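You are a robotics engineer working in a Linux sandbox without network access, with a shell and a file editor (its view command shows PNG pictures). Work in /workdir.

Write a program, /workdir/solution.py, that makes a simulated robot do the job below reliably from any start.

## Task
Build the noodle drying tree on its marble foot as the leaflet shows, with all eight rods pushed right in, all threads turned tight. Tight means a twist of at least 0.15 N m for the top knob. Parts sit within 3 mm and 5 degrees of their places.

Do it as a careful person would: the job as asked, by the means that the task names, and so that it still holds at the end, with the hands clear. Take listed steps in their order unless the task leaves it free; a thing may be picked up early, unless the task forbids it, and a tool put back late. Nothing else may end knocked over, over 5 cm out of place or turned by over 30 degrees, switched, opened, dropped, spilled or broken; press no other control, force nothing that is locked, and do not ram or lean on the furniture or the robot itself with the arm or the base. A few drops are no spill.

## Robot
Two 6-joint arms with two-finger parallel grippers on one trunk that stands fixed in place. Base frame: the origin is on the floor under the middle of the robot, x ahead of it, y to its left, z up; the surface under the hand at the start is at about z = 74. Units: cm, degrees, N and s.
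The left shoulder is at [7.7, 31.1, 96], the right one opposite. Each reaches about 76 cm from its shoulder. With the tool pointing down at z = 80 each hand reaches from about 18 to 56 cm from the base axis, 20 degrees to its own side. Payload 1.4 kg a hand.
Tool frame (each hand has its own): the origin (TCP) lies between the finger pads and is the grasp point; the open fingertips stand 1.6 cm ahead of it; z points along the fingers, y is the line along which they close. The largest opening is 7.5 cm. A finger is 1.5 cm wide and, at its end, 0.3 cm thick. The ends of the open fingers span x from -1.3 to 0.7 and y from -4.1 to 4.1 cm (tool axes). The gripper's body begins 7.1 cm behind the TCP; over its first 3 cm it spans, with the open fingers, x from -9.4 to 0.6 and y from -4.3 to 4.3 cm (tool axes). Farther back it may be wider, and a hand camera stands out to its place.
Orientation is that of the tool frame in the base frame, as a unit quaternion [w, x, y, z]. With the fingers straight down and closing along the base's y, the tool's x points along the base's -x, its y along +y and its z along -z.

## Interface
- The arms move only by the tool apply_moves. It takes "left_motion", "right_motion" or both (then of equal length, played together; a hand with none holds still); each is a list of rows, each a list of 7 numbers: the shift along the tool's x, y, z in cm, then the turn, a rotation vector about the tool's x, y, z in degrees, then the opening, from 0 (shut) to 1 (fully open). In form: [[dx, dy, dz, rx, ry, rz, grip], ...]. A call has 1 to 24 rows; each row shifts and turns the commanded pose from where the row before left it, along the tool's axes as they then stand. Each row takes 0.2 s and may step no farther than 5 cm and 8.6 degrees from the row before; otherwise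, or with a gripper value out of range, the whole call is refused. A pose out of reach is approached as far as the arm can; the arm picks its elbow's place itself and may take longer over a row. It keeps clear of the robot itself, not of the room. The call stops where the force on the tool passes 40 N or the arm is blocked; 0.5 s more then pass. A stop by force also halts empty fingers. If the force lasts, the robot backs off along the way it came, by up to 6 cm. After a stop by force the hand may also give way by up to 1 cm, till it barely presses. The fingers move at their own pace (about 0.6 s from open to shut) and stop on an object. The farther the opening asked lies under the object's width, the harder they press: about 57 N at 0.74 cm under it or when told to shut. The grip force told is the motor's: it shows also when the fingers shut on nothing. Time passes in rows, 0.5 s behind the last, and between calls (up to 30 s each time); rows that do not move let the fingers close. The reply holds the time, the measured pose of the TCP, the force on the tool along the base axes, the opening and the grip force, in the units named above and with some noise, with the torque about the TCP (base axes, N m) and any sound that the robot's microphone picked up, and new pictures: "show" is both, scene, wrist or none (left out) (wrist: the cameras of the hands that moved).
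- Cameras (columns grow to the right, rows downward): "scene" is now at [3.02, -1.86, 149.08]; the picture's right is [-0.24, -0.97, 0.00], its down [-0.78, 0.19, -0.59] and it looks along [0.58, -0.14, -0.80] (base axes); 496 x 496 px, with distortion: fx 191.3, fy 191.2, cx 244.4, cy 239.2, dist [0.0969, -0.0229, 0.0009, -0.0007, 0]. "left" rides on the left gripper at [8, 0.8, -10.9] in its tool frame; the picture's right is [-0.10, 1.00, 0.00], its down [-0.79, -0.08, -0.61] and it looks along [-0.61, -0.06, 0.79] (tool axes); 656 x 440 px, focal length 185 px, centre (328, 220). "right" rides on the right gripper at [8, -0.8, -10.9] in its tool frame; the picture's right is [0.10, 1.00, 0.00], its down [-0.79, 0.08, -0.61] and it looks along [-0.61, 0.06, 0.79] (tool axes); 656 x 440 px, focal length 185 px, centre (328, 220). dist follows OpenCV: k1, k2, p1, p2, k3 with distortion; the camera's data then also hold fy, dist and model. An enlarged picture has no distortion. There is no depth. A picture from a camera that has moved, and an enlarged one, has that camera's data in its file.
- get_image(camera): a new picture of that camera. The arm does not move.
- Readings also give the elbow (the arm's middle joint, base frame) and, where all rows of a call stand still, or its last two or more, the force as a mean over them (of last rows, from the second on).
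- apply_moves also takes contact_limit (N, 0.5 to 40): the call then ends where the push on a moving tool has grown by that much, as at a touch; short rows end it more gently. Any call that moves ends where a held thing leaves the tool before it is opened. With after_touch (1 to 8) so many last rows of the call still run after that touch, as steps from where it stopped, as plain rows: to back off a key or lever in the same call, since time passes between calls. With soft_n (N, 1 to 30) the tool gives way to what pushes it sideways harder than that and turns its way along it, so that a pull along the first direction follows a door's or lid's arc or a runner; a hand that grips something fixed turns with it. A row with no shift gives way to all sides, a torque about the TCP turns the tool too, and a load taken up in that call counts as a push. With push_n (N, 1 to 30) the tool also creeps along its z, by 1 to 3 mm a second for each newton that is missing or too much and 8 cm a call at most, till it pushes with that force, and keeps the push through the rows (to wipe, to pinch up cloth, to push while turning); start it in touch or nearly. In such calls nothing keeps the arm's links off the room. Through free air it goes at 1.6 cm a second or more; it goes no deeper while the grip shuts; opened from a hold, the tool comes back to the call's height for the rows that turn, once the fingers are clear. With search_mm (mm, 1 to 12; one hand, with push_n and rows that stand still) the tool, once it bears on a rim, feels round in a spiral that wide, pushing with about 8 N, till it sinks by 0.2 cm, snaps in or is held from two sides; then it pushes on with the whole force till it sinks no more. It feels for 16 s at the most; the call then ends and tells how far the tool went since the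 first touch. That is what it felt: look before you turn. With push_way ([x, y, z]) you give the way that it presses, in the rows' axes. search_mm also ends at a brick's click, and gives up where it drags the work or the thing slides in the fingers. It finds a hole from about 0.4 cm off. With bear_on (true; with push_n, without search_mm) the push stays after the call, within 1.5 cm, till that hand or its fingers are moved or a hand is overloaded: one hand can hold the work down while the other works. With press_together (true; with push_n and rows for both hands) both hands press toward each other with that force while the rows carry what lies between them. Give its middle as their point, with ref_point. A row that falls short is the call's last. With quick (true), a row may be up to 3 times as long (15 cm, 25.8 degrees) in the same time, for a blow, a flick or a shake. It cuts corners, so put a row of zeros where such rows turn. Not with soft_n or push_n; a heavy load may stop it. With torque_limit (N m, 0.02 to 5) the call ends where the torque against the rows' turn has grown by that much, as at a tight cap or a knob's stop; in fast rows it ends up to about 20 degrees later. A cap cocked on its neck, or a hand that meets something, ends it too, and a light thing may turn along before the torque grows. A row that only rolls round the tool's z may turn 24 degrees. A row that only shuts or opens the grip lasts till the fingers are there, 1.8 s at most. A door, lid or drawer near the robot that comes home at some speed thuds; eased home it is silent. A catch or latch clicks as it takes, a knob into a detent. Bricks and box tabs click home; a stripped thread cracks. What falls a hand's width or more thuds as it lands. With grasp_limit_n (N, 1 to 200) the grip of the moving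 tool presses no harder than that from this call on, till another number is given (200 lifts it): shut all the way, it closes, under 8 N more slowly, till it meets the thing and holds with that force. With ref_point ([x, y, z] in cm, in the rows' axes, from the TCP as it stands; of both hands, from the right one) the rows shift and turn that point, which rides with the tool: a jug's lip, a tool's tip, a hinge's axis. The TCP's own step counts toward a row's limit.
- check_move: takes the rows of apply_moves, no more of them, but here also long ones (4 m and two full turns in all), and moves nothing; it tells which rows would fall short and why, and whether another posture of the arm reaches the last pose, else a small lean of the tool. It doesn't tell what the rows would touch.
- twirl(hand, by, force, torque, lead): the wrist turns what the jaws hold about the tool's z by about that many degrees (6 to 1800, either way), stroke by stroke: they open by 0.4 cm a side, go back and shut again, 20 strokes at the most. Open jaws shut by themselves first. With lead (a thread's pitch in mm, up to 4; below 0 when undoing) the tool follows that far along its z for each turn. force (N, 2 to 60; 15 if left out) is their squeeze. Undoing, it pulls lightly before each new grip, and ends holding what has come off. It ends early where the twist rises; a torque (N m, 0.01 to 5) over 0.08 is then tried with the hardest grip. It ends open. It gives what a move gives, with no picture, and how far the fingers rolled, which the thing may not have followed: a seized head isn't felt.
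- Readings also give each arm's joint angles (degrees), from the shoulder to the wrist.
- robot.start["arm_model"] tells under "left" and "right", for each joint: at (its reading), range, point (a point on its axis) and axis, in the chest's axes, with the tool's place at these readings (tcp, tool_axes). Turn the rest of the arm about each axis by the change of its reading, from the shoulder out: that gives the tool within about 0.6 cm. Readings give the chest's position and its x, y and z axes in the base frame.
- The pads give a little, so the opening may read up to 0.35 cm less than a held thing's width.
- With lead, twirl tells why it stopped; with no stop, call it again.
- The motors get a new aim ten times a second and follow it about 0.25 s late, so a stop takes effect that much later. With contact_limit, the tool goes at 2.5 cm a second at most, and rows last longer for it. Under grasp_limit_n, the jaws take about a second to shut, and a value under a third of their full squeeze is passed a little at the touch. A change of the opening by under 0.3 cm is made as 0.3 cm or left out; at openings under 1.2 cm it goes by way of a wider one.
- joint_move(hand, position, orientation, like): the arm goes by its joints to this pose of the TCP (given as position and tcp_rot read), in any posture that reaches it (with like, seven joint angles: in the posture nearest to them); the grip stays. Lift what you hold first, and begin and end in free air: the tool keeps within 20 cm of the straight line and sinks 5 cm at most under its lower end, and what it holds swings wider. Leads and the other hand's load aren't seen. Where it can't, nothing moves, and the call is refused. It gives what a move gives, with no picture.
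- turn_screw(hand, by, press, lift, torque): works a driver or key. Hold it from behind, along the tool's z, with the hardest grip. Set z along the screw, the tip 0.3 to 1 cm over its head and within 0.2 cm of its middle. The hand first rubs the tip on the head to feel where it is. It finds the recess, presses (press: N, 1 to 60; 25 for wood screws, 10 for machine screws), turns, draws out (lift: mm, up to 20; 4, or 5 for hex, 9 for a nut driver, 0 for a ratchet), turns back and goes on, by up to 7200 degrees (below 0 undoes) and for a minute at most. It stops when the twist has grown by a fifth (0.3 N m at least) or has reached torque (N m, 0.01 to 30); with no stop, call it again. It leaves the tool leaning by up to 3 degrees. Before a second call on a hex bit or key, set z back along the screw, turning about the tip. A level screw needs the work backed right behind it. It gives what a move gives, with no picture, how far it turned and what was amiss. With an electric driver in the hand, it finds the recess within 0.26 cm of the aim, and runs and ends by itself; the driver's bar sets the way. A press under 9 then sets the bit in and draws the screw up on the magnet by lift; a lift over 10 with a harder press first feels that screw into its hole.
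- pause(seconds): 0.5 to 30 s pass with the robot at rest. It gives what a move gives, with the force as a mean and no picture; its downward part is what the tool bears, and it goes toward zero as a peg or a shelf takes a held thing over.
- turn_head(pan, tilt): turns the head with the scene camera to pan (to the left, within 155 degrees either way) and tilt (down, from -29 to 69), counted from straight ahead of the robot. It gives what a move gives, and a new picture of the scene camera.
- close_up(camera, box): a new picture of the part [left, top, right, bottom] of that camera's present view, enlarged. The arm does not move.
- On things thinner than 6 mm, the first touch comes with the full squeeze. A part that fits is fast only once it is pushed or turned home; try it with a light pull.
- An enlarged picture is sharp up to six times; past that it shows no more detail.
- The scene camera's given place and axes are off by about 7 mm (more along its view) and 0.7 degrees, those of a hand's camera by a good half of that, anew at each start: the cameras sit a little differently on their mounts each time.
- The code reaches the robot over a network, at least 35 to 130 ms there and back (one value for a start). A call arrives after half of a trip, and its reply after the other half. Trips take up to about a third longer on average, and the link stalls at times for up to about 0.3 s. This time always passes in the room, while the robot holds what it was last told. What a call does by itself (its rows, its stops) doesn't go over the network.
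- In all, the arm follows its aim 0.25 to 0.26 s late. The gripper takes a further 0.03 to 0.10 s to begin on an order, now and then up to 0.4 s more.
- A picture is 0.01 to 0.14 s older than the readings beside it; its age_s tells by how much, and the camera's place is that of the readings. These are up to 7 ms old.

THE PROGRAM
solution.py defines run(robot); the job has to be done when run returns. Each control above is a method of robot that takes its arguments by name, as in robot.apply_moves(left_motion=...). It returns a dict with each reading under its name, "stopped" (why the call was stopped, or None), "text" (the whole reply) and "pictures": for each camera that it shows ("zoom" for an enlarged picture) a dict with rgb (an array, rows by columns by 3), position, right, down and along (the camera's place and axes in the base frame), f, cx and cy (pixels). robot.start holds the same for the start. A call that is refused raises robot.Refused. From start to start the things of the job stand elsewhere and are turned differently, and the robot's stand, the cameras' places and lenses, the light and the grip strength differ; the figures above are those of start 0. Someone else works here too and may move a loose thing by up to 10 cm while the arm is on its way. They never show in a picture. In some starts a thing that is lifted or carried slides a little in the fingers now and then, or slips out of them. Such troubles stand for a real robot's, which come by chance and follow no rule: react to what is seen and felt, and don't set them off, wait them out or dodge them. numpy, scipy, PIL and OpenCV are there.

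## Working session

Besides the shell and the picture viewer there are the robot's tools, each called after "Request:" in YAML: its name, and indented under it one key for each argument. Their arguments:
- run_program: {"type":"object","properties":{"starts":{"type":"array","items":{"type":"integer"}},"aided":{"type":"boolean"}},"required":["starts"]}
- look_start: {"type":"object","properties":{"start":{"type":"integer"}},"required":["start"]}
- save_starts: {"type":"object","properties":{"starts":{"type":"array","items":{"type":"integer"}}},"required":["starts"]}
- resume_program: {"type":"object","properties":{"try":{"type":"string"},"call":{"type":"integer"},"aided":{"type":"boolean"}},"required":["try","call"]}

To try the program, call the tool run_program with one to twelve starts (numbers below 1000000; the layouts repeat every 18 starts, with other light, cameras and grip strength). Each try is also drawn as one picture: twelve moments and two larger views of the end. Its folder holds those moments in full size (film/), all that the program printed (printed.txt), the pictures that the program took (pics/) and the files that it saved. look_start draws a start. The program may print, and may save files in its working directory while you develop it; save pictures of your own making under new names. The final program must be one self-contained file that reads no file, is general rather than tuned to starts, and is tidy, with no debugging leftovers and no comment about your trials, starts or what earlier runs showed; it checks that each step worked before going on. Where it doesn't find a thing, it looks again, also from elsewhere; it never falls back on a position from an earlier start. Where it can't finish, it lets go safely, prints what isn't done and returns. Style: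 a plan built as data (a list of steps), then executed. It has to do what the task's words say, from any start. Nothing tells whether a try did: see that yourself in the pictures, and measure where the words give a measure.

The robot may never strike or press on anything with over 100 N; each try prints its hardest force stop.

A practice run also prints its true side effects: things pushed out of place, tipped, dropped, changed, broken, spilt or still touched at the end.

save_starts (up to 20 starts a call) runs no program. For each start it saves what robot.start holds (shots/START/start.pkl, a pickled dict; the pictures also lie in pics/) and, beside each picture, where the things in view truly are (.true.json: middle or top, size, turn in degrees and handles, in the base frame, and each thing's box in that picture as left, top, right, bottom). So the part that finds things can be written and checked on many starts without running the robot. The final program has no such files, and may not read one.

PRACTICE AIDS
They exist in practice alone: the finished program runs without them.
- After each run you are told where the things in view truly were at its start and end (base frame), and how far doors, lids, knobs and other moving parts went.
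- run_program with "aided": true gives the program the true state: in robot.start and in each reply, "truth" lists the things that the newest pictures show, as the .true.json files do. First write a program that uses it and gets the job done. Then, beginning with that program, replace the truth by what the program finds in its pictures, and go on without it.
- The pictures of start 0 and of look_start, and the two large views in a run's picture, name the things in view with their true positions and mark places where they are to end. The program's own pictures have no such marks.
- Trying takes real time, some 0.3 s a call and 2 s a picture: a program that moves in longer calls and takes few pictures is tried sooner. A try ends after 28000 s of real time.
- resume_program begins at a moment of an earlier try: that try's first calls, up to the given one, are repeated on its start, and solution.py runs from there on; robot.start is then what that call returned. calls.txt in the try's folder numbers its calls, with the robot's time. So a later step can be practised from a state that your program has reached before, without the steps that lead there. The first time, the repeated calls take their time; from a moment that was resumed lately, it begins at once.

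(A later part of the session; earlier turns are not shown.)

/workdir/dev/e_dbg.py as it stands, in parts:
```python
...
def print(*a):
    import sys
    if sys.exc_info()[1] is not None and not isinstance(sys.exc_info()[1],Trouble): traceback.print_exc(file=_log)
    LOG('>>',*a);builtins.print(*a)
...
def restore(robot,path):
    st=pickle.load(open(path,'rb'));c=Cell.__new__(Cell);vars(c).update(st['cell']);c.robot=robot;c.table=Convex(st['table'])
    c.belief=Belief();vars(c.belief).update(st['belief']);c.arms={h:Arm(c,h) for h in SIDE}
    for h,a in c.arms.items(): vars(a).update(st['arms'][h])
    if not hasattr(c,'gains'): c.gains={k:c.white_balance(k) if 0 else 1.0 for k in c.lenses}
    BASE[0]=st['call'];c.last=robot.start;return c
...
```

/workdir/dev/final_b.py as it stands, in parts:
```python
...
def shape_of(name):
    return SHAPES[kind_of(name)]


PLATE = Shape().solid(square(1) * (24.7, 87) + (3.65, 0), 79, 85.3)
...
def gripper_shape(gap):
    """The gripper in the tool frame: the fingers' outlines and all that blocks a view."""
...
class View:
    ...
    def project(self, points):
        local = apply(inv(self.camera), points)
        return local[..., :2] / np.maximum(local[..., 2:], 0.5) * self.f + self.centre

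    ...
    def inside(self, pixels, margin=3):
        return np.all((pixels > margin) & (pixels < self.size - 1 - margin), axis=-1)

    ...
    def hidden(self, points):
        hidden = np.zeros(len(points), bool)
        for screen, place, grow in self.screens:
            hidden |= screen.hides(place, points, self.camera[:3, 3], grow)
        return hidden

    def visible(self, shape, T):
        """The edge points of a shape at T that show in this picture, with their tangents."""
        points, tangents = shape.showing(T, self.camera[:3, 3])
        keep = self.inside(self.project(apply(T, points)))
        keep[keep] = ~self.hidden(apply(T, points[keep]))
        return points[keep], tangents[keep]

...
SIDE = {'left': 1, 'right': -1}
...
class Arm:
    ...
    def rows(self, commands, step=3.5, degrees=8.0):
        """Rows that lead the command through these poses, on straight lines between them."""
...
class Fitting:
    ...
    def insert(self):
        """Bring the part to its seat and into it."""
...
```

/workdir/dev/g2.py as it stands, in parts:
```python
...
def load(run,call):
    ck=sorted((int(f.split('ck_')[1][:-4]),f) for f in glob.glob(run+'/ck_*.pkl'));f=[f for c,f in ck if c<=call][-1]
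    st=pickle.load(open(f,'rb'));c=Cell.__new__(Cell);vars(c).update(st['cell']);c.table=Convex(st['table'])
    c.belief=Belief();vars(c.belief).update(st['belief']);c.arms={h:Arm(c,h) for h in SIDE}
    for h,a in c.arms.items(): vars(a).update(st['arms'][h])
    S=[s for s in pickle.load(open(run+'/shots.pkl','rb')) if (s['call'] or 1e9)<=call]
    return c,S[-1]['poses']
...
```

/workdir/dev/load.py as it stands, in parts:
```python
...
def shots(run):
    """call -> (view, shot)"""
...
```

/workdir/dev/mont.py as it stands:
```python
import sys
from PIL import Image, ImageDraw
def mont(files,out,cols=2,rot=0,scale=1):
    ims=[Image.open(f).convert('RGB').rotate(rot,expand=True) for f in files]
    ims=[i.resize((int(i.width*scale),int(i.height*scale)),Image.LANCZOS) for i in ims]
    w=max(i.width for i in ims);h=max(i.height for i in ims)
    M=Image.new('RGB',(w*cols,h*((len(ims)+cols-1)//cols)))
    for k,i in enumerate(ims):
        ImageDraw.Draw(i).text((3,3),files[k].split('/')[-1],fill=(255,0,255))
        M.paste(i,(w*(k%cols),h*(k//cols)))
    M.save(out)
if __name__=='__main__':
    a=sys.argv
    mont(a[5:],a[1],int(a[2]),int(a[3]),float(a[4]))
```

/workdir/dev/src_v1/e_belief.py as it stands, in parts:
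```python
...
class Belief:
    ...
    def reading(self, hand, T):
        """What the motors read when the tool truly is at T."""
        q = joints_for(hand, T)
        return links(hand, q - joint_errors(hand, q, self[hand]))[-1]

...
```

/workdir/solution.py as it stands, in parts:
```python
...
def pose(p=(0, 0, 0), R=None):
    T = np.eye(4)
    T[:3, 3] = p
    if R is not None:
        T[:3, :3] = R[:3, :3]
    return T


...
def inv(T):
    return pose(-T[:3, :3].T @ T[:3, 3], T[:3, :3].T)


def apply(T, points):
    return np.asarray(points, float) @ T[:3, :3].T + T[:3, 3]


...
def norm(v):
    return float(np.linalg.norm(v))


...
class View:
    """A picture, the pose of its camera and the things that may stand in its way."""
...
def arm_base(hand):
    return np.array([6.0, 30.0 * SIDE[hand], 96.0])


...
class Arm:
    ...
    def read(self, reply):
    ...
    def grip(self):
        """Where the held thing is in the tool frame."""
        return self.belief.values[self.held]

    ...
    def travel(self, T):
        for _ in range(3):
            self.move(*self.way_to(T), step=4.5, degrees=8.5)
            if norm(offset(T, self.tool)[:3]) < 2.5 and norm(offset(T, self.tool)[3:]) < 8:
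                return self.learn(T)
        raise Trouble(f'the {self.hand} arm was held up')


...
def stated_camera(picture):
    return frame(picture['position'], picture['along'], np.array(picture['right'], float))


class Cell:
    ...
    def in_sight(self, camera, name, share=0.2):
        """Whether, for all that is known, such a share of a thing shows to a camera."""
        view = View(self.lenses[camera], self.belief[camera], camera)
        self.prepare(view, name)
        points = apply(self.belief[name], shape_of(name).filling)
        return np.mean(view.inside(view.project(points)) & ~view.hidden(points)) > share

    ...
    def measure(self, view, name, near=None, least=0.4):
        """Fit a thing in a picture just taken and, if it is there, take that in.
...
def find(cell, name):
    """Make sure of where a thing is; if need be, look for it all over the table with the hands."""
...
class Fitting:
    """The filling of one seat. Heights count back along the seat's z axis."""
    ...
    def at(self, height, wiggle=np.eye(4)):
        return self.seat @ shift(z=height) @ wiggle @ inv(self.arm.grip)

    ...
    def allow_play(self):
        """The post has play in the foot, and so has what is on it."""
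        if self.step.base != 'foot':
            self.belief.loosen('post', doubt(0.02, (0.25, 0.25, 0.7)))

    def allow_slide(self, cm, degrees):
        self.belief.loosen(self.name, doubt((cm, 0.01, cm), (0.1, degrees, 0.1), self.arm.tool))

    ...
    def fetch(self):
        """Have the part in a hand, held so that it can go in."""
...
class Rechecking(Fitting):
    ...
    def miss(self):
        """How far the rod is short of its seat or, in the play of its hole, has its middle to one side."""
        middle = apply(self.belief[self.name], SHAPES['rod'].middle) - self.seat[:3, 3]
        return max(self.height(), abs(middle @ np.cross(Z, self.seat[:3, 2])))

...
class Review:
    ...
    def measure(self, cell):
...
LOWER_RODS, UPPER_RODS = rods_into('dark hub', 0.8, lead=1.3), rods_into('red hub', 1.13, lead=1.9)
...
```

```bash
cd /workdir; cat src/a_geom.py | head -100; cat src/b_shape.py
```

```text
# ---------------------------------------------------------------- geometry

X, Y, Z = np.eye(3)


def unit(v):
    v = np.asarray(v, float)
    return v / np.maximum(np.linalg.norm(v, axis=-1, keepdims=True), 1e-12)


def rot(degrees):
    """Rotation matrix of a rotation vector given in degrees."""
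    return cv2.Rodrigues(np.radians(np.asarray(degrees, float)))[0]


def rotvec(R):
    return np.degrees(Rotation.from_matrix(R[:3, :3]).as_rotvec())


def pose(p=(0, 0, 0), R=None):
    T = np.eye(4)
    T[:3, 3] = p
    if R is not None:
        T[:3, :3] = R[:3, :3]
    return T


def shift(x=0.0, y=0.0, z=0.0):
    return pose((x, y, z))


def turn(axis, degrees):
    return pose(R=rot(np.asarray(axis, float) * degrees))


def inv(T):
    return pose(-T[:3, :3].T @ T[:3, 3], T[:3, :3].T)


def apply(T, points):
    return np.asarray(points, float) @ T[:3, :3].T + T[:3, 3]


def nudged(T, d):
    """T shifted by d[:3] and turned about its own origin by d[3:], in the outer axes."""
    return pose(T[:3, 3] + d[:3], rot(d[3:6]) @ T[:3, :3])


def offset(T, base):
    """The nudge that takes base to T."""
    return np.r_[T[:3, 3] - base[:3, 3], rotvec(T[:3, :3] @ base[:3, :3].T)]


def frame(p, z, x=X):
    """Pose at p with its z axis along z and its x axis as near to x as can be."""
    z = unit(z)
    if np.linalg.norm(np.cross(z, x)) < 1e-6:
        x = np.roll(x, 1)
    y = unit(np.cross(z, x))
    return pose(p, np.column_stack([np.cross(y, z), y, z]))


def heading(v):
    return float(np.degrees(np.arctan2(v[1], v[0])))


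def level(degrees):
    return np.array([np.cos(np.radians(degrees)), np.sin(np.radians(degrees)), 0.0])


def angle(a, b):
    return float(np.degrees(np.arccos(np.clip(unit(a) @ unit(b), -1, 1))))


def wrap(degrees, period=360.0):
    return (degrees + period / 2) % period - period / 2


def norm(v):
    return float(np.linalg.norm(v))


def twice(T):
    """The rotation of T, for both halves of a nudge."""
    return np.kron(np.eye(2), T[:3, :3])


def doubt(shifts, turns, axes=np.eye(3)):
    """Covariance of a nudge, from standard deviations in cm and degrees along some axes."""
    deviations = np.r_[np.broadcast_to(shifts, 3), np.broadcast_to(turns, 3)]
    return twice(axes) @ np.diag(deviations ** 2.0) @ twice(axes).T


def firmness(shifts, turns, axes=np.eye(3)):
    """The inverse of that covariance; a deviation may be infinite."""
    return doubt(1 / np.asarray(shifts, float), 1 / np.asarray(turns, float), axes)
# ---------------------------------------------------------------- shapes

class Convex:
    """The convex hull of some points, as planes."""

    def __init__(self, points):
        self.points = np.asarray(points, float)
        planes = np.unique(ConvexHull(self.points).equations.round(6), axis=0)
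        self.normals, self.offsets = planes[:, :3], planes[:, 3]
        self.low, self.high = self.points.min(axis=0), self.points.max(axis=0)

    def hides(self, points, eye, grow):
        """Which of the points it hides from the eye, when grown by so much."""
        start = points @ self.normals.T + self.offsets - grow
        rate = (eye - points) @ self.normals.T
        cross = -start / np.where(np.abs(rate) < 1e-9, 1e-9, rate)
        enter = np.where(rate < 0, cross, 0).max(axis=1)
        leave = np.where(rate >= 0, cross, 1).min(axis=1)
        return np.maximum(enter, 0) < np.minimum(leave, 1)

    def distance(self, points):
        return (points @ self.normals.T + self.offsets).max(axis=-1)


def square(side, centre=(0, 0), degrees=0.0):
    corners = [level(degrees + 45 + 90 * k)[:2] * side / np.sqrt(2) for k in range(4)]
    return np.array(corners) + centre


def circle(radius, count=16):
    return np.array([level(360 * k / count)[:2] * radius for k in range(count)])


def at_height(outline, z):
    return np.column_stack([outline, np.full(len(outline), float(z))])


def block(xs, ys, zs):
    return Convex(list(itertools.product(xs, ys, zs)))


class Shape:
    """A rigid thing as the cameras see it: points on its edges, round flanks, solid pieces."""

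    def __init__(self, spacing=0.15, bare=False):
        self.spacing, self.bare = spacing, bare
        self.edges, self.creased = np.zeros((0, 4, 3)), np.zeros(0, bool)
        self.flanks = np.zeros((0, 3))
        self.solids, self.core, self.slabs, self.bore = [], None, [], None

    def add(self, rows, sharp=True):
        """Take in edge points as rows of point, tangent and the normals of the two faces."""
        self.edges = np.concatenate([self.edges, rows])
        self.creased = np.r_[self.creased, [sharp and row[2] @ row[3] < 0.85 for row in rows]]
        return self

    def edge(self, a, b, face, other_face):
        count = max(2, int(norm(b - a) / self.spacing))
        self.add([[a + (b - a) * (k + 0.5) / count, unit(b - a), unit(face), unit(other_face)]
                  for k in range(count)])

    def prism(self, outline, low, high, ends=(True, True), hollow=False):
        """The edges of an upright prism, or of a hole of that form."""
        for a, b, c in zip(outline, np.roll(outline, -1, 0), np.roll(outline, -2, 0)):
            bottom, top = at_height([a, b, c], low), at_height([a, b, c], high)
            side, following = np.cross(np.diff(top, axis=0), Z) * (-1 if hollow else 1)
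            if high > low:
                self.edge(bottom[1], top[1], side, following)
            if ends[0]:
                self.edge(bottom[0], bottom[1], side, -Z)
            if ends[1]:
                self.edge(top[0], top[1], side, Z)
        return self

    def tower(self, profile):
        """A square body about z from (side, height) points."""
        rings = [at_height(square(side), z) for side, z in profile]
        bands = [np.cross(np.roll(a, -1, 0) - a, b - a) for a, b in zip(rings, rings[1:])]
        faces = [[-Z] * 4] + bands + [[Z] * 4]
        for k, ring in enumerate(rings):
            for j in range(4):
                self.edge(ring[j], ring[(j + 1) % 4], faces[k][j], faces[k + 1][j])
        for a, b, band in zip(rings, rings[1:], bands):
            if b[0, 2] > a[0, 2]:
                self.solids.append(Convex(np.vstack([a, b])))
                for j in range(4):
                    self.edge(a[j], b[j], band[j - 1], band[j])
        return self

    def solid(self, outline, low, high):
        self.solids.append(Convex(np.vstack([at_height(outline, low), at_height(outline, high)])))
        return self

    def walls(self, outline, hole, low, high):
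        """Solid pieces between an outline and a square hole in it."""
        self.bore = Convex(np.vstack([at_height(hole, low), at_height(hole, high)]))
        for a, b in zip(hole, np.roll(hole, -1, 0)):
            out = unit(a + b - 2 * hole.mean(axis=0))
            depth = (outline - a) @ out
            points = list(outline[depth > 0])
            for p, q, u, v in zip(outline, np.roll(outline, -1, 0), depth, np.roll(depth, -1)):
                if u * v < 0:
                    points.append(p + (q - p) * u / (u - v))
            self.solid(np.array(points), low, high)
        return self

    def ring(self, T, radius, slopes, sharp=True):
        """A circular edge about T's z between two faces, given as (outward, upward) normals."""
        rows, count = [], max(28, int(6 * radius / self.spacing))
        for k in range(count):
            out = level(360 * k / count)
            faces = [unit(out * r + Z * z) for r, z in slopes]
            rows.append(np.array([out * radius, np.cross(Z, out), *faces]) @ T[:3, :3].T)
            rows[-1][0] += T[:3, 3]
        return self.add(rows, sharp)

    def lathe(self, profile, rims=()):
        """A round body about z from (radius, height) points, with sharp edges at the named ones."""
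        profile = np.array(profile, float)
        steps = np.diff(profile, axis=0)
        faces = [(0, -1)] + [(dz, -dr) for dr, dz in steps] + [(0, 1)]
        for k, (r, z) in enumerate(profile):
            self.ring(shift(z=z), r, faces[k:k + 2], k in rims)
        for (r, z), (dr, dz) in zip(profile, steps):
            if dz > 0:
                count = max(1, int(dz / self.spacing))
                part = (np.arange(count) + 0.5) / count
                rows = np.column_stack([r + dr * part, z + dz * part, np.full(count, dr / dz)])
                self.flanks = np.vstack([self.flanks, rows])
                self.solids.append(Convex(np.vstack([at_height(circle(r), z),
                                                     at_height(circle(r + dr), z + dz)])))
        return self

    def slab(self, x, y, halves, top):
        """Note a flat top on which things may lie."""
        self.slabs.append((shift(x, y, top), halves))
        return self

    def outline(self, eye):
        """Points and tangents of the edges that face an eye given in the shape's own frame."""
        points, tangents, first, second = self.edges.transpose(1, 0, 2)
        sight = unit(eye - points)
        facing = np.sort([(sight * first).sum(1), (sight * second).sum(1)], axis=0)
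        shown = (facing[1] > 0) & ((facing[0] <= 0) | ((facing[0] > 0.1) & self.creased))
        points, tangents = [points[shown]], [tangents[shown]]
        radius, height, slope = self.flanks.T
        cosine = (radius + slope * (eye[2] - height)) / max(norm(eye[:2]), 1e-6)
        real = np.abs(cosine) < 0.97
        for side in (-1, 1):
            phi = np.arctan2(eye[1], eye[0]) + side * np.arccos(cosine[real])
            out = np.column_stack([np.cos(phi), np.sin(phi), 0 * phi])
            points.append(out * radius[real, None] + height[real, None] * Z)
            tangents.append(unit(out * slope[real, None] + Z))
        return np.vstack(points), np.vstack(tangents)

    def showing(self, T, eye):
        """The part of that outline which the shape at T does not hide itself."""
        points, tangents = self.outline(apply(inv(T), eye))
        keep = slice(None) if self.bare else ~self.hides(T, apply(T, points), eye, -0.015)
        return points[keep], tangents[keep]

    def hides(self, T, points, eye, grow):
        back = inv(T)
        points, eye = apply(back, points), apply(back, eye)
        hidden, sights = np.zeros(len(points), bool), unit(points - eye)
        for solid in self.solids:
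            aside = np.linalg.norm(np.cross(sights, (solid.low + solid.high) / 2 - eye), axis=1)
            near = aside < norm(solid.high - solid.low) / 2 + 2 * abs(grow)
            if near.any():
                hidden[near] |= solid.hides(points[near], eye, grow)
        return hidden

    def lit(self, T, points, eye):
        """Which of the shape's own points are not seen through its bore, where it is too dark."""
        return ~self.bore.hides(points, apply(inv(T), eye), -0.02) if self.bore else np.ones(len(points), bool)

    def corners(self):
        return np.vstack([solid.points for solid in self.solids])

    def filling(self):
        """Points inside the piece that has the thing's colour."""
        solids, rng = self.core or self.solids, np.random.default_rng(0)
        sizes = np.array([norm(solid.high - solid.low) for solid in solids])
        picks = [solids[k].points for k in rng.choice(len(solids), 50, p=sizes / sizes.sum())]
        return np.array([rng.dirichlet(np.full(len(p), 1.5 / len(p))) @ p * 0.85 + 0.15 * p.mean(axis=0)
                         for p in picks])

    def middle(self):
        points = np.vstack([solid.points for solid in self.core or self.solids])
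        return (points.min(axis=0) + points.max(axis=0)) / 2
```

```bash
cd /workdir; cat > dev/re332.py <<'P'
"""the failed try's pictures, put through the belief of the repeated try"""
import sys,os,glob,json,pickle,copy,tempfile
import numpy as np
from PIL import Image
good=os.path.abspath('runs/064_start332');bad=os.path.abspath('runs/063_start332')
src=open(sys.argv[1] if len(sys.argv)>1 else good+'/solution.py').read()
os.makedirs('/tmp/re332',exist_ok=True);os.chdir('/tmp/re332')
exec(compile(src,'sol','exec'))
log=pickle.load(open(good+'/log.pkl','rb'))
files=sorted(glob.glob(good+'/pics/*_zoom.png'),key=lambda f:int(os.path.basename(f).split('_')[0]))
pic_of={}
for i,(n,k,d) in enumerate(log):
    if n=='close_up': pic_of[i]=files.pop(0)
class R:
    class Refused(Exception): pass
    def __init__(s,i): s.i=i;s.start=log[i][2];s.log=[0]
    def __getattr__(s,n):
        def f(**kw):
            s.i+=1;name,k,d=log[s.i];assert name==n,(s.i,name,n)
            d=dict(d);d['pictures']={c:dict(p,rgb=np.array(Image.open(pic_of[s.i]).convert('RGB'))) for c,p in d['pictures'].items()}
            return d
        return f
robot=R(552);cell=restore(robot,good+'/ck_552.pkl')
for j in range(552,0,-1):
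    if 'time' in log[j][2]: cell.last=log[j][2];break
f=Fitting(cell,UPPER_RODS,max(UPPER_RODS.seats,key=lambda seat:norm(apply(cell.belief['red hub']@seat,10*Z)-arm_base('left'))))
find(cell,'foot');f.fetch();f.arm.travel(f.at(f.step.stroke+2.5));print('at call',robot.i)
mounts={}
for i,hand in((563,'left'),(566,'right')):
    r=log[i-1][2];w,*xyz=r[hand+'_tcp_rot'];T=pose(r[hand+'_position'],Rotation.from_quat([*xyz,w]).as_matrix())
    mounts[hand]=inv(T)@stated_camera(log[i][2]['pictures']['zoom'])
def view_of(n,hand):
    p=json.load(open(f'{bad}/pics/{n}_zoom.json'));p['rgb']=np.array(Image.open(f'{bad}/pics/{n}_zoom.png').convert('RGB'))
    T=stated_camera(p)@inv(mounts[hand]);a=cell.arms[hand];x,y,z,w=Rotation.from_matrix(T[:3,:3]).as_quat()
    a.read({hand+'_position':T[:3,3],hand+'_tcp_rot':[w,x,y,z],hand+'_finger_gap':a.gap,hand+'_wrist_force':0*Z,hand+'_ft_torque':0*Z})
    return View(p,cell.belief[a.camera],a.camera,cell.gains[a.camera])
def see(n,hand,least):
    v=view_of(n,hand);r=[k for k in('red hub',f.name) if cell.measure(v,k,least=least)]
    LOG(n,r,'miss',miss(f),'grip',f.arm.grip[:3,3],f.arm.grip[:3,2],'in sight',cell.in_sight(v.name,f.name));return r
pickle.dump(0,open('x','wb'))
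exec(open('/tmp/re332_plan.py').read())
print(open('dbg.txt').read())
P
cat > /tmp/re332_plan.py <<'P'
f.allow_play();f.allow_slide(0.25,2.5)
see(602,'left',.45)
# the hand then went 1.5 cm nearer
a=f.arm;T=a.reading@inv(a.tool)@f.at(f.step.stroke+1.0);x,y,z,w=Rotation.from_matrix(T[:3,:3]).as_quat()
a.read({'left_position':T[:3,3],'left_tcp_rot':[w,x,y,z],'left_finger_gap':a.gap,'left_wrist_force':0*Z,'left_ft_torque':0*Z})
if f.name not in see(605,'right',.45): f.allow_slide(0.8,9);see(606,'right',.45)
see(612,'left',.4);see(613,'right',.4)
P
python3 dev/re332.py 2>&1 | tail -30; ls /tmp/re332
```

```text
at call 562
TAKE c552 cpu3 rod 4 left cost 3.05 [-0.96  0.    4.2 ] skew 0 lean 130
  fit1 c552 left  rod 4 sup 0.85 n 187 d [ 0.13  0.11 -0.13 -0.69 -0.34 -0.88]
  fit2 c552 left  rod 4 sup 0.81 n 192 d [-0.03 -0.04  0.12  0.21 -0.06 -0.36]
c552 t989 cpu4 taken left p [40.51 27.76 81.59] F [ 0.7 -0.9  0.1] gap 0.85 [-0.08  0.   -0.09 -0.1   0.03  0.1 ]
>> at call 562
  fit3 c552 left  red hub sup 0.78 n 105 d [-0.18 -0.09 -0.23 -0.22  0.31 -0.64]
  fit4 c552 left  rod 4 sup 0.72 n 40 d [ 0.23  0.55  0.15 -1.7  -3.11 11.91]
602 ['red hub', 'rod 4'] miss [ -0.95  -0.24   4.49  -0.05 -13.     0.08] grip [ 3.46  0.01 -2.57] [-0.89 -0.01  0.46] in sight True
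  fit5 c552 right red hub sup 0.75 n 156 d [ 0.03  0.05 -0.   -0.    0.25  0.32]
  fit6 c552 right rod 4 sup 0.41 n 127 d [-0.81  0.86  0.21  0.05  0.12 -0.16]
605 ['red hub'] miss [-0.58 -2.61  2.01  0.19 -0.36 -0.34] grip [ 3.46  0.01 -2.58] [-0.89 -0.01  0.46] in sight True
  fit7 c552 right red hub sup 0.76 n 154 d [ 0.01  0.03 -0.02 -0.01  0.13  0.11]
  fit8 c552 right rod 4 sup 0.77 n 138 d [ -0.72   0.9    0.26   1.82   3.36 -15.49]
606 ['red hub', 'rod 4'] miss [-1.06 -2.69  0.91  0.39 15.58 -0.49] grip [ 4.19  0.   -3.49] [-0.73 -0.01  0.69] in sight True
  fit9 c552 left  red hub sup 0.20 n 137 d [ 0.25  0.33 -0.22 -0.09 -0.03 -0.27]
  fit10 c552 left  rod 4 sup 0.36 n 57 d [-0.08 -0.13 -0.07  0.3   0.09  0.  ]
612 [] miss [-1.02 -1.42  1.3   2.3   2.   -0.37] grip [ 4.19  0.   -3.49] [-0.73 -0.01  0.69] in sight True
  fit11 c552 right red hub sup 0.07 n 203 d [ 0.    0.01 -0.   -0.   -0.01  0.02]
  fit12 c552 right rod 4 sup 0.56 n 53 d [-0.22 -0.14 -0.22 -0.1  -0.14  0.36]
613 ['rod 4'] miss [-0.74 -1.29  1.2   2.34  1.71 -0.35] grip [ 4.34  0.01 -3.44] [-0.73 -0.01  0.68] in sight True

dbg.txt
fit_001.jpg
fit_002.jpg
fit_003.jpg
fit_004.jpg
fit_005.jpg
fit_006.jpg
fit_007.jpg
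fit_008.jpg
fit_009.jpg
fit_010.jpg
fit_011.jpg
fit_012.jpg
x
```

```bash
cd /workdir; sed -i 's/T=a.reading@inv(a.tool)@f.at(f.step.stroke+1.0)/T=f.at(f.step.stroke+1.0)@inv(a.tool)@a.reading/' /tmp/re332_plan.py; python3 dev/re332.py 2>&1 | tail -18; python3 dev/mont.py /tmp/m.png 3 0 1 /tmp/re332/fit_0{04,06,08,09,11,12}.jpg
```

```text
c552 t989 cpu4 taken left p [40.51 27.76 81.59] F [ 0.7 -0.9  0.1] gap 0.85 [-0.08  0.   -0.09 -0.1   0.03  0.1 ]
>> at call 562
  fit3 c552 left  red hub sup 0.78 n 105 d [-0.18 -0.09 -0.23 -0.22  0.31 -0.64]
  fit4 c552 left  rod 4 sup 0.72 n 40 d [ 0.23  0.55  0.15 -1.7  -3.11 11.91]
602 ['red hub', 'rod 4'] miss [ -0.95  -0.24   4.49  -0.05 -13.     0.08] grip [ 3.46  0.01 -2.57] [-0.89 -0.01  0.46] in sight True
  fit5 c552 right red hub sup 0.75 n 158 d [ 0.03  0.05 -0.   -0.    0.24  0.32]
  fit6 c552 right rod 4 sup 0.30 n 126 d [-0.17  0.97  0.49  0.05  0.13 -1.81]
605 ['red hub'] miss [-0.07 -0.35  2.65  0.33 -0.35 -0.49] grip [ 3.46  0.01 -2.58] [-0.89 -0.01  0.46] in sight True
  fit7 c552 right red hub sup 0.76 n 156 d [ 0.01  0.03 -0.01 -0.01  0.12  0.11]
  fit8 c552 right rod 4 sup 0.44 n 108 d [ 3.1  -0.3   0.37 -2.23 -3.91 17.11]
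606 ['red hub'] miss [-0.06 -0.35  2.64  0.37 -0.31 -0.47] grip [ 3.45  0.01 -2.58] [-0.89 -0.01  0.46] in sight True
  fit9 c552 left  red hub sup 0.32 n 103 d [ 0.35  0.58  0.11  0.07 -0.04 -0.05]
  fit10 c552 left  rod 4 sup 0.22 n 50 d [ 0.67  0.34  0.17 -1.13 -1.43  7.03]
612 [] miss [ -0.81  -1.43   2.47   2.14 -13.9   -0.48] grip [ 3.45  0.01 -2.58] [-0.89 -0.01  0.46] in sight True
  fit11 c552 right red hub sup 0.07 n 215 d [ 0.    0.01 -0.   -0.01 -0.01  0.02]
  fit12 c552 right rod 4 sup 0.93 n 49 d [ -0.23  -0.31  -0.01   2.11   2.7  -13.32]
613 ['rod 4'] miss [-0.5  -1.45  2.44  2.22 -0.2  -0.31] grip [ 3.67  0.01 -2.36] [-0.75 -0.01  0.66] in sight True
```

View /tmp/m.png

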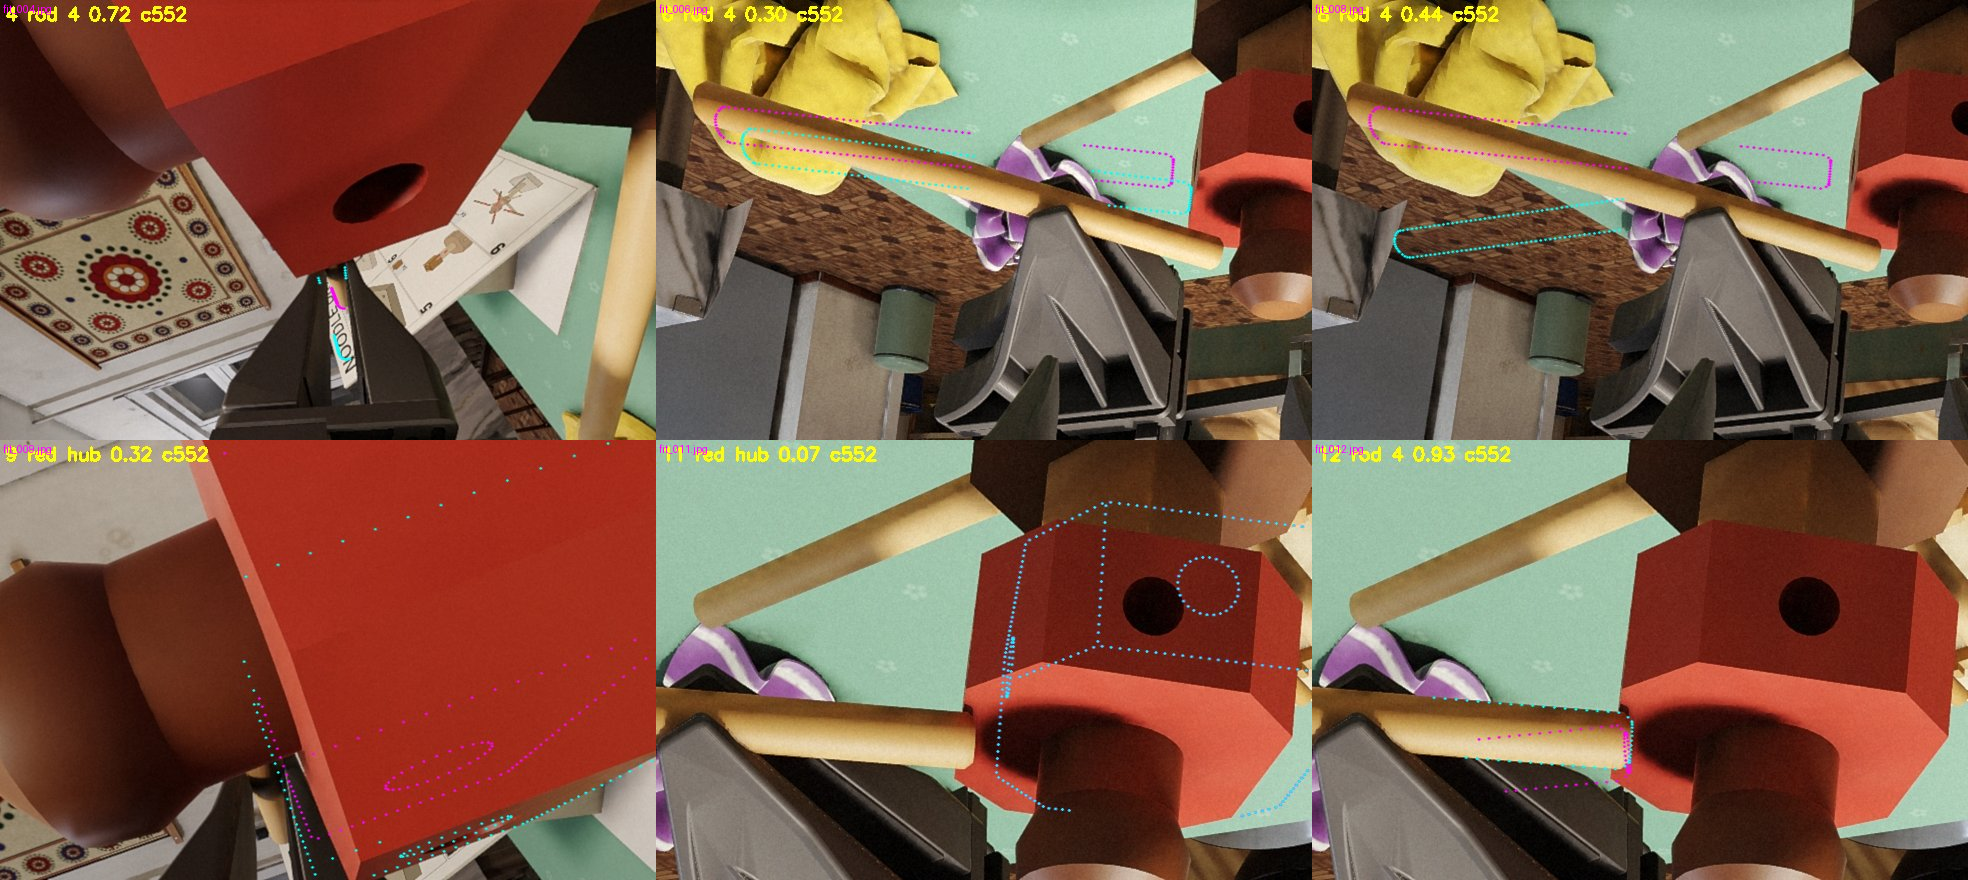

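```bash
cd /workdir; cat > dev/lineups.py <<'P'
import re,glob,sys,numpy as np
def parse(x):
    m=re.match(r'\s+fit(\d+) c(\d+) (\w+) +(.+?) sup (\S+) n (\d+) d \[(.*)\]',x)
    return dict(fit=int(m[1]),call=int(m[2]),cam=m[3],name=m[4],sup=float(m[5]),n=int(m[6]),d=np.array(m[7].split(),float))
def lineups(pat='runs/0[456]*_start*/dbg.txt'):
    for f in sorted(glob.glob(pat)):
        L=open(f).read().split('\n');i=0
        for k,l in enumerate(L):
            if ' taken ' in l or '  push ' in l or l.startswith('>>'): i=k
            if ' lined ' in l:
                blk=[parse(x) for x in L[i:k] if re.match(r'\s+fit\d+',x)];i=k
                if len(blk)<8: continue
                v=[np.array(s.split(),float) for s in re.findall(r'\[([^\]]*)\]',l)]
                yield dict(f=f,hand=l.split()[4],fits=blk,miss=v[2],doubt=v[3],name=blk[-1]['name'],base=blk[-2]['name'],p=v[0])
if __name__=='__main__':
    U=list(lineups());ok=lambda x,least=.4:x['sup']>=least and x['n']>=12
    for kind in('stick','post','dark hub','spacer','red hub','knob','rod'):
        V=[u for u in U if u['name'].startswith(kind)]
        both=[any(ok(u['fits'][j]) and ok(u['fits'][j+1]) for j in(-4,-2)) for u in V]
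        anyp=[any(ok(u['fits'][j]) for j in(-3,-1)) for u in V]
        anyb=[any(ok(u['fits'][j]) for j in(-4,-2)) for u in V]
        n=np.array([u['fits'][1]['n'] for u in V]);m=np.array([np.hypot(*u['miss'][:2]) for u in V])
        print(kind,len(V),'close: part seen',sum(anyp),'base seen',sum(anyb),'both in one',sum(both),'| first n pct',np.percentile(n,[0,2,10,50]),'| miss aside',np.percentile(m,[50,90,99,100]).round(2))
        for u,b in zip(V,both):
            if not b: print('    ',u['f'][5:18],[(x['name'],x['sup'],x['n']) for x in u['fits'][-4:]])
    V=[u for u in U if u['name'].startswith('rod')]
    for lo,hi in((0,12),(12,30),(30,50),(50,70),(70,90),(90,110),(110,130),(130,300)):
        W=[u for u in V if lo<=u['fits'][1]['n']<hi]
        if not W: continue
        own=np.array([np.linalg.norm(u['fits'][1]['d'][3:])*ok(u['fits'][1],.45) for u in W])
        hel=np.array([np.linalg.norm([x for x in u['fits'][:-4] if x['name'].startswith('rod')][-1]['d'][3:]) for u in W])
        print(lo,hi,len(W),'own turn',np.percentile(own,[50,90,100]).round(1),'helper turn',np.percentile(hel,[50,90,100]).round(1),'>6:',(hel>6).sum())
P
python3 dev/lineups.py
```

```text
stick 114 close: part seen 114 base seen 114 both in one 114 | first n pct [126.  136.3 148.3 162. ] | miss aside [0.12 0.21 0.26 0.35]
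post 107 close: part seen 107 base seen 107 both in one 107 | first n pct [142.   156.24 210.2  237.  ] | miss aside [0.13 0.23 0.28 0.28]
dark hub 108 close: part seen 108 base seen 108 both in one 108 | first n pct [173.  174.  178.  264.5] | miss aside [0.1  0.17 0.27 0.34]
spacer 96 close: part seen 96 base seen 96 both in one 96 | first n pct [ 84.   91.2 107.  165. ] | miss aside [0.11 0.19 0.25 0.27]
red hub 94 close: part seen 94 base seen 94 both in one 94 | first n pct [161.   165.58 176.3  280.  ] | miss aside [0.08 0.17 0.21 0.22]
knob 96 close: part seen 96 base seen 96 both in one 96 | first n pct [ 96.  127.9 133.  166. ] | miss aside [0.09 0.15 0.19 0.21]
rod 700 close: part seen 699 base seen 700 both in one 699 | first n pct [  0.    43.96  99.   108.  ] | miss aside [0.1  0.18 0.26 0.36]
     040_start44/d [('red hub', 0.7, 122), ('rod 5', 0.06, 32), ('red hub', 0.92, 249), ('rod 5', 0.39, 46)]
0 12 2 own turn [0. 0. 0.] helper turn [0.2 0.2 0.2] >6: 0
12 30 6 own turn [ 0.4  6.8 12.8] helper turn [ 0.5  6.7 12.4] >6: 1
30 50 7 own turn [ 4.6  9.8 10.6] helper turn [ 1.   8.1 11.3] >6: 2
50 70 1 own turn [1.6 1.6 1.6] helper turn [3.7 3.7 3.7] >6: 0
70 90 15 own turn [0.8 1.7 2.1] helper turn [0.4 1.5 2.4] >6: 0
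90 110 345 own turn [1.  2.  7.2] helper turn [0.9 1.7 5.4] >6: 0
110 130 323 own turn [0.5 1.4 5.3] helper turn [0.6 1.4 5.7] >6: 0
130 300 1 own turn [0.9 0.9 0.9] helper turn [0.9 0.9 0.9] >6: 0
```

```bash
cd /workdir; cat > dev/shares.py <<'P'
import sys,glob,pickle,os,re
sys.path.insert(0,'dev')
from lineups import *
exec(open('dev/final_b.py').read())
def share(shot,name,lens):
    v=View(dict(lens,rgb=np.zeros((440,656,3),np.uint8)),shot['camera'],shot['cam'])
    P=shot['poses']
    v.screens=[(shape_of(n),T,-0.3 if 'board' in n else .08) for n,T in P.items() if n not in SIDE and n!=name]
    v.screens+=[(gripper_shape(round(g,1)),P[h],.12 if shot['cam'].startswith(h) else .4) for h,g in shot['gaps'].items()]+[(PLATE,np.eye(4),.2)]
    pts=apply(P[name],shape_of(name).filling)
    return np.mean(v.inside(v.project(pts))&~v.hidden(pts))
def one(f):
    d=os.path.dirname(f)
    if not os.path.exists(d+'/shots.pkl'): return []
    try:
        S={s['call']:s for s in pickle.load(open(d+'/shots.pkl','rb'))};lens=pickle.load(open(d+'/log.pkl','rb'))[0][2]['pictures']
    except Exception: return []
    out=[]
    for u in lineups(f):
        try:
            u['shares']=[share(S[x['call']],u['name'],lens[x['cam']]) for x in u['fits'][1::2]];out.append(u)
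        except KeyError: pass
    return out
if __name__=='__main__':
    from multiprocessing import Pool
    U=sum(Pool(4).map(one,sorted(glob.glob('runs/0[456]*_start*/dbg.txt'))),[])
    pickle.dump(U,open('/tmp/U.pkl','wb'))
    for kind in('stick','post','dark hub','spacer','red hub','knob','rod'):
        V=[u for u in U if u['name'].startswith(kind)]
        own=np.array([u['shares'][0] for u in V]);hel=np.array([u['shares'][-3] for u in V]);co=np.array([u['shares'][-2] for u in V]);ch=np.array([u['shares'][-1] for u in V])
        print(kind,len(V),*(f'{t} {np.percentile(a,[0,2,10,50]).round(2)}' for t,a in(('own',own),('helper',hel),('close own',co),('close helper',ch))))
    for u in sorted((u for u in U if u['name'].startswith('rod')),key=lambda u:u['fits'][1]['n'])[:34]:
        print(u['f'][5:18],np.round(u['shares'],2),[(x['n'],x['sup'],round(float(np.linalg.norm(x['d'][3:])),1)) for x in u['fits'][1::2]])
P
nproc; python3 dev/shares.py
```

```text
2
stick 114 own [0.4  0.79 0.88 0.96] helper [0.7  0.72 0.74 0.76] close own [0.34 0.77 0.88 0.96] close helper [0.7  0.71 0.72 0.74]
post 107 own [0.5  0.5  0.62 0.68] helper [0.34 0.36 0.4  0.4 ] close own [0.5  0.52 0.64 0.7 ] close helper [0.32 0.34 0.4  0.4 ]
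dark hub 108 own [1. 1. 1. 1.] helper [0.42 0.56 0.64 0.7 ] close own [1. 1. 1. 1.] close helper [0.38 0.53 0.62 0.69]
spacer 96 own [0.82 0.84 0.86 0.9 ] helper [0.18 0.2  0.26 0.42] close own [0.82 0.82 0.86 0.88] close helper [0.18 0.2  0.26 0.42]
red hub 94 own [1. 1. 1. 1.] helper [0.4  0.5  0.58 0.66] close own [1. 1. 1. 1.] close helper [0.4  0.49 0.58 0.66]
knob 95 own [0. 1. 1. 1.] helper [0.06 0.1  0.16 0.28] close own [0.82 0.99 1.   1.  ] close helper [0.06 0.1  0.16 0.26]
rod 681 own [0.   0.51 0.76 0.86] helper [0.   0.3  0.44 0.74] close own [0.   0.29 0.62 0.86] close helper [0.   0.28 0.42 0.74]
043_start80/d [0.   0.6  0.   0.66] [(0, 0.0, 0.0), (137, 0.89, 0.2), (0, 0.0, 0.0), (47, 0.9, 0.1)]
048_start8/db [0.02 0.8  0.   0.64] [(0, 0.0, 0.0), (149, 0.87, 0.1), (0, 0.0, 0.0), (44, 0.94, 0.0)]
062_start312/ [0.   0.56 0.   0.56] [(14, 0.98, 0.2), (92, 0.92, 0.6), (0, 0.0, 0.0), (19, 0.93, 0.1)]
057_start104/ [0.   0.88 0.   0.78] [(16, 0.94, 0.8), (144, 0.67, 0.3), (0, 0.0, 0.0), (50, 0.82, 0.2)]
057_start96/d [0.06 0.56 0.   0.56] [(17, 0.99, 0.2), (94, 0.96, 0.4), (0, 0.0, 0.0), (20, 0.96, 0.2)]
040_start50/d [0.2  0.62 0.   0.52] [(24, 0.89, 0.2), (105, 0.87, 0.2), (0, 0.0, 0.0), (69, 0.89, 0.1)]
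046_start0/db [0.1  0.82 0.   0.82] [(26, 0.84, 0.5), (138, 0.76, 0.9), (0, 0.0, 0.0), (61, 0.87, 1.0)]
042_start68/d [0.32 0.44 0.44 0.   0.52] [(28, 0.84, 12.8), (93, 0.18, 2.8), (110, 0.83, 12.4), (0, 0.0, 0.0), (69, 0.89, 0.4)]
044_start86/d [0.   0.88 0.   0.68] [(32, 0.36, 5.7), (153, 0.86, 1.0), (0, 0.0, 0.0), (57, 0.91, 0.2)]
042_start62/d [0.1  0.66 0.   0.66] [(33, 0.52, 4.6), (114, 0.87, 5.3), (0, 0.0, 0.0), (35, 0.77, 0.1)]
064_start332/ [0.32 0.84 0.84 0.   0.86] [(35, 0.85, 10.6), (134, 0.22, 1.1), (142, 0.91, 11.3), (0, 0.0, 0.0), (49, 0.94, 0.1)]
043_start80/d [0.   0.66 0.   0.6 ] [(38, 0.48, 6.2), (99, 0.53, 6.0), (0, 0.0, 0.0), (25, 0.59, 0.1)]
062_start320/ [0.62 0.68 0.08 0.7 ] [(42, 0.85, 0.8), (119, 0.88, 1.0), (15, 0.86, 0.1), (53, 0.88, 0.0)]
040_start44/d [0.46 0.84 0.46 0.84] [(44, 0.68, 9.3), (138, 0.26, 0.7), (32, 0.06, 0.1), (46, 0.39, 1.5)]
044_start83/d [0.76 0.86 0.6  0.78] [(67, 0.56, 1.6), (125, 0.82, 3.7), (34, 0.54, 0.1), (51, 0.94, 0.1)]
040_start36/d [0.82 0.82 0.56 0.82] [(78, 0.86, 0.8), (143, 0.87, 0.2), (29, 0.93, 0.1), (62, 0.77, 0.1)]
043_start76/d [0.76 0.9  0.44 0.88] [(80, 0.72, 0.2), (145, 0.92, 0.8), (13, 0.78, 0.0), (52, 0.97, 0.1)]
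040_start45/d [0.92 0.7  0.92 0.68] [(81, 0.94, 1.0), (128, 0.92, 0.1), (48, 0.86, 0.0), (71, 0.9, 0.1)]
062_start314/ [0.92 0.44 0.92 0.44] [(81, 0.85, 1.5), (76, 0.93, 2.4), (47, 0.86, 0.7), (76, 0.87, 0.4)]
044_start77/d [0.84 0.62 0.84 0.62] [(82, 0.94, 1.7), (108, 0.52, 1.1), (50, 0.92, 0.1), (64, 0.31, 0.0)]
064_start332/ [0.92 0.44 0.92 0.44] [(82, 0.9, 0.5), (75, 0.94, 1.8), (47, 0.85, 0.1), (72, 0.88, 0.2)]
041_start44/d [0.92 0.32 0.92 0.32] [(83, 0.93, 0.3), (61, 0.82, 0.1), (48, 0.95, 0.1), (57, 0.83, 0.2)]
042_start63/d [0.92 0.76 0.92 0.7 ] [(85, 0.95, 0.3), (128, 0.91, 0.3), (48, 0.93, 0.0), (79, 0.84, 0.2)]
043_start81/d [0.8  0.78 0.78 0.78] [(85, 0.95, 0.3), (132, 0.9, 0.1), (49, 0.92, 0.1), (77, 0.9, 0.1)]
040_start36/d [1.   0.66 1.   0.66] [(86, 0.93, 2.1), (124, 0.93, 0.6), (49, 0.87, 0.1), (78, 0.87, 0.2)]
041_start44/d [0.9 0.9 0.6 0.9] [(86, 0.72, 0.2), (147, 0.94, 0.4), (14, 0.79, 0.0), (55, 0.95, 0.1)]
043_start71/d [0.8  0.68 0.8  0.66] [(87, 0.96, 0.4), (123, 0.94, 0.3), (49, 0.92, 0.0), (77, 0.91, 0.1)]
057_start99/d [0.92 0.68 0.92 0.68] [(87, 0.95, 0.8), (129, 0.9, 0.4), (48, 0.92, 0.0), (79, 0.86, 0.1)]
048_start9/db [0.92 0.76 0.92 0.7 ] [(88, 0.92, 0.8), (129, 0.89, 0.0), (47, 0.94, 0.0), (79, 0.83, 0.0)]
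062_start315/ [1.   0.64 1.   0.66] [(88, 0.96, 1.2), (126, 0.92, 0.8), (49, 0.93, 0.1), (71, 0.88, 0.1)]
040_start0/db [0.9  0.6  0.9  0.64] [(90, 0.92, 1.0), (120, 0.89, 1.4), (49, 0.86, 0.0), (78, 0.82, 0.1)]
041_start54/d [0.86 0.66 0.86 0.66] [(90, 0.91, 1.1), (126, 0.91, 0.2), (49, 0.84, 0.0), (80, 0.91, 0.1)]
044_start89/d [0.88 0.9  0.86 0.78] [(90, 0.94, 0.2), (131, 0.89, 0.6), (49, 0.85, 0.1), (73, 0.83, 0.1)]
048_start13/d [0.88 0.76 0.88 0.74] [(90, 0.68, 1.0), (118, 0.76, 0.0), (51, 0.9, 0.0), (63, 0.84, 0.1)]
```

```bash
cd /workdir; grep -n "in_sight" src/*.py; python3 - <<'P'
import sys;sys.path.insert(0,'dev')
from lineups import *
for u in lineups('runs/0[3456]*_start*/dbg.txt'):
    if len(u['fits'])>8: print(u['f'][5:18],u['name'],[(x['cam'][0],x['sup'],x['n']) for x in u['fits'][1::2]])
P
cat > dev/counts.py <<'P'
import sys,pickle,os,numpy as np
sys.path.insert(0,'dev')
from shares import *
U=pickle.load(open('/tmp/U.pkl','rb'));cache={};rows=[]
for u in U:
    d=os.path.dirname(u['f'])
    if d not in cache: cache={d:({s['call']:s for s in pickle.load(open(d+'/shots.pkl','rb'))},pickle.load(open(d+'/log.pkl','rb'))[0][2]['pictures'])}
    S,lens=cache[d];x=u['fits'][1];shot=S[x['call']];P=shot['poses'];name=u['name']
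    v=View(dict(lens[x['cam']],rgb=np.zeros((440,656,3),np.uint8)),shot['camera'],shot['cam'])
    v.screens=[(shape_of(n),T,-0.3 if 'board' in n else .08) for n,T in P.items() if n not in SIDE and n!=name]
    v.screens+=[(gripper_shape(round(g,1)),P[h],.12 if shot['cam'].startswith(h) else .4) for h,g in shot['gaps'].items()]+[(PLATE,np.eye(4),.2)]
    rows.append((len(v.visible(shape_of(name),P[name])[0]),x['n'],x['sup'],round(float(np.linalg.norm(x['d'][3:])),1),name,u['f'][5:18]))
for r in sorted(rows)[:26]: print(r)
P
python3 dev/counts.py
```

```text
src/h_cell.py:76:    def in_sight(self, camera, name, share=0.2):
src/k_skills.py:48:        if not cell.look(arm.camera, name, least=0.5) and cell.in_sight(arm.camera, name, 0.4):
src/l_fit.py:73:        if self.name not in seen and self.cell.in_sight(camera, self.name):
030_start26/d rod 1 [('r', 0.0, 0), ('r', 0.0, 0), ('l', 0.85, 152), ('r', 0.0, 0), ('l', 0.93, 44)]
032_start30/d stick [('l', 0.61, 52), ('l', 0.77, 316), ('r', 0.87, 292), ('l', 0.83, 223), ('r', 0.79, 175), ('l', 0.85, 125)]
036_start24/d stick [('l', 0.6, 76), ('l', 0.83, 456), ('r', 0.91, 161), ('l', 0.91, 125), ('r', 0.98, 49), ('l', 0.96, 71)]
036_start32/d rod 8 [('r', 0.0, 0), ('r', 0.0, 0), ('l', 0.87, 151), ('r', 0.0, 0), ('l', 0.91, 52)]
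042_start68/d rod 8 [('r', 0.84, 28), ('l', 0.18, 93), ('l', 0.83, 110), ('r', 0.0, 0), ('l', 0.89, 69)]
046_start1/db spacer [('r', 0.78, 107), ('l', 0.41, 150), ('l', 0.92, 149), ('r', 0.69, 104), ('l', 0.81, 143)]
046_start1/db rod 2 [('r', 0.71, 103), ('l', 0.31, 154), ('l', 0.84, 155), ('r', 0.87, 51), ('l', 0.62, 70)]
062_start318/ knob [('l', 0.67, 96), ('r', 0.0, 0), ('l', 0.69, 54), ('r', 0.0, 0), ('l', 0.67, 39)]
064_start332/ rod 4 [('l', 0.85, 35), ('r', 0.22, 134), ('r', 0.91, 142), ('l', 0.0, 0), ('r', 0.94, 49)]
(0, 0, 0.0, 0.0, 'rod 1', '043_start80/d')
(0, 16, 0.94, 0.8, 'rod 8', '057_start104/')
(0, 96, 0.67, 0.3, 'knob', '062_start318/')
(3, 14, 0.98, 0.2, 'rod 2', '062_start312/')
(4, 17, 0.99, 0.2, 'rod 7', '057_start96/d')
(7, 0, 0.0, 0.0, 'rod 1', '048_start8/db')
(7, 32, 0.36, 5.7, 'rod 8', '044_start86/d')
(8, 38, 0.48, 6.2, 'rod 1', '043_start80/d')
(20, 24, 0.89, 0.2, 'rod 8', '040_start50/d')
(21, 26, 0.84, 0.5, 'rod 4', '046_start0/db')
(27, 28, 0.84, 12.8, 'rod 8', '042_start68/d')
(29, 33, 0.52, 4.6, 'rod 1', '042_start62/d')
(32, 35, 0.85, 10.6, 'rod 4', '064_start332/')
(36, 44, 0.68, 9.3, 'rod 5', '040_start44/d')
(37, 42, 0.85, 0.8, 'rod 8', '062_start320/')
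(70, 67, 0.56, 1.6, 'rod 8', '044_start83/d')
(81, 80, 0.72, 0.2, 'rod 6', '043_start76/d')
(81, 81, 0.85, 1.5, 'rod 3', '062_start314/')
(81, 81, 0.94, 1.0, 'rod 6', '040_start45/d')
(81, 110, 0.73, 3.3, 'rod 1', '062_start314/')
(83, 83, 0.93, 0.3, 'rod 3', '041_start44/d')
(84, 82, 0.9, 0.5, 'rod 1', '064_start332/')
(84, 82, 0.94, 1.7, 'rod 6', '044_start77/d')
(84, 85, 0.95, 0.3, 'rod 6', '042_start63/d')
(85, 85, 0.95, 0.3, 'rod 6', '043_start81/d')
(85, 87, 0.95, 0.8, 'rod 6', '057_start99/d')
```

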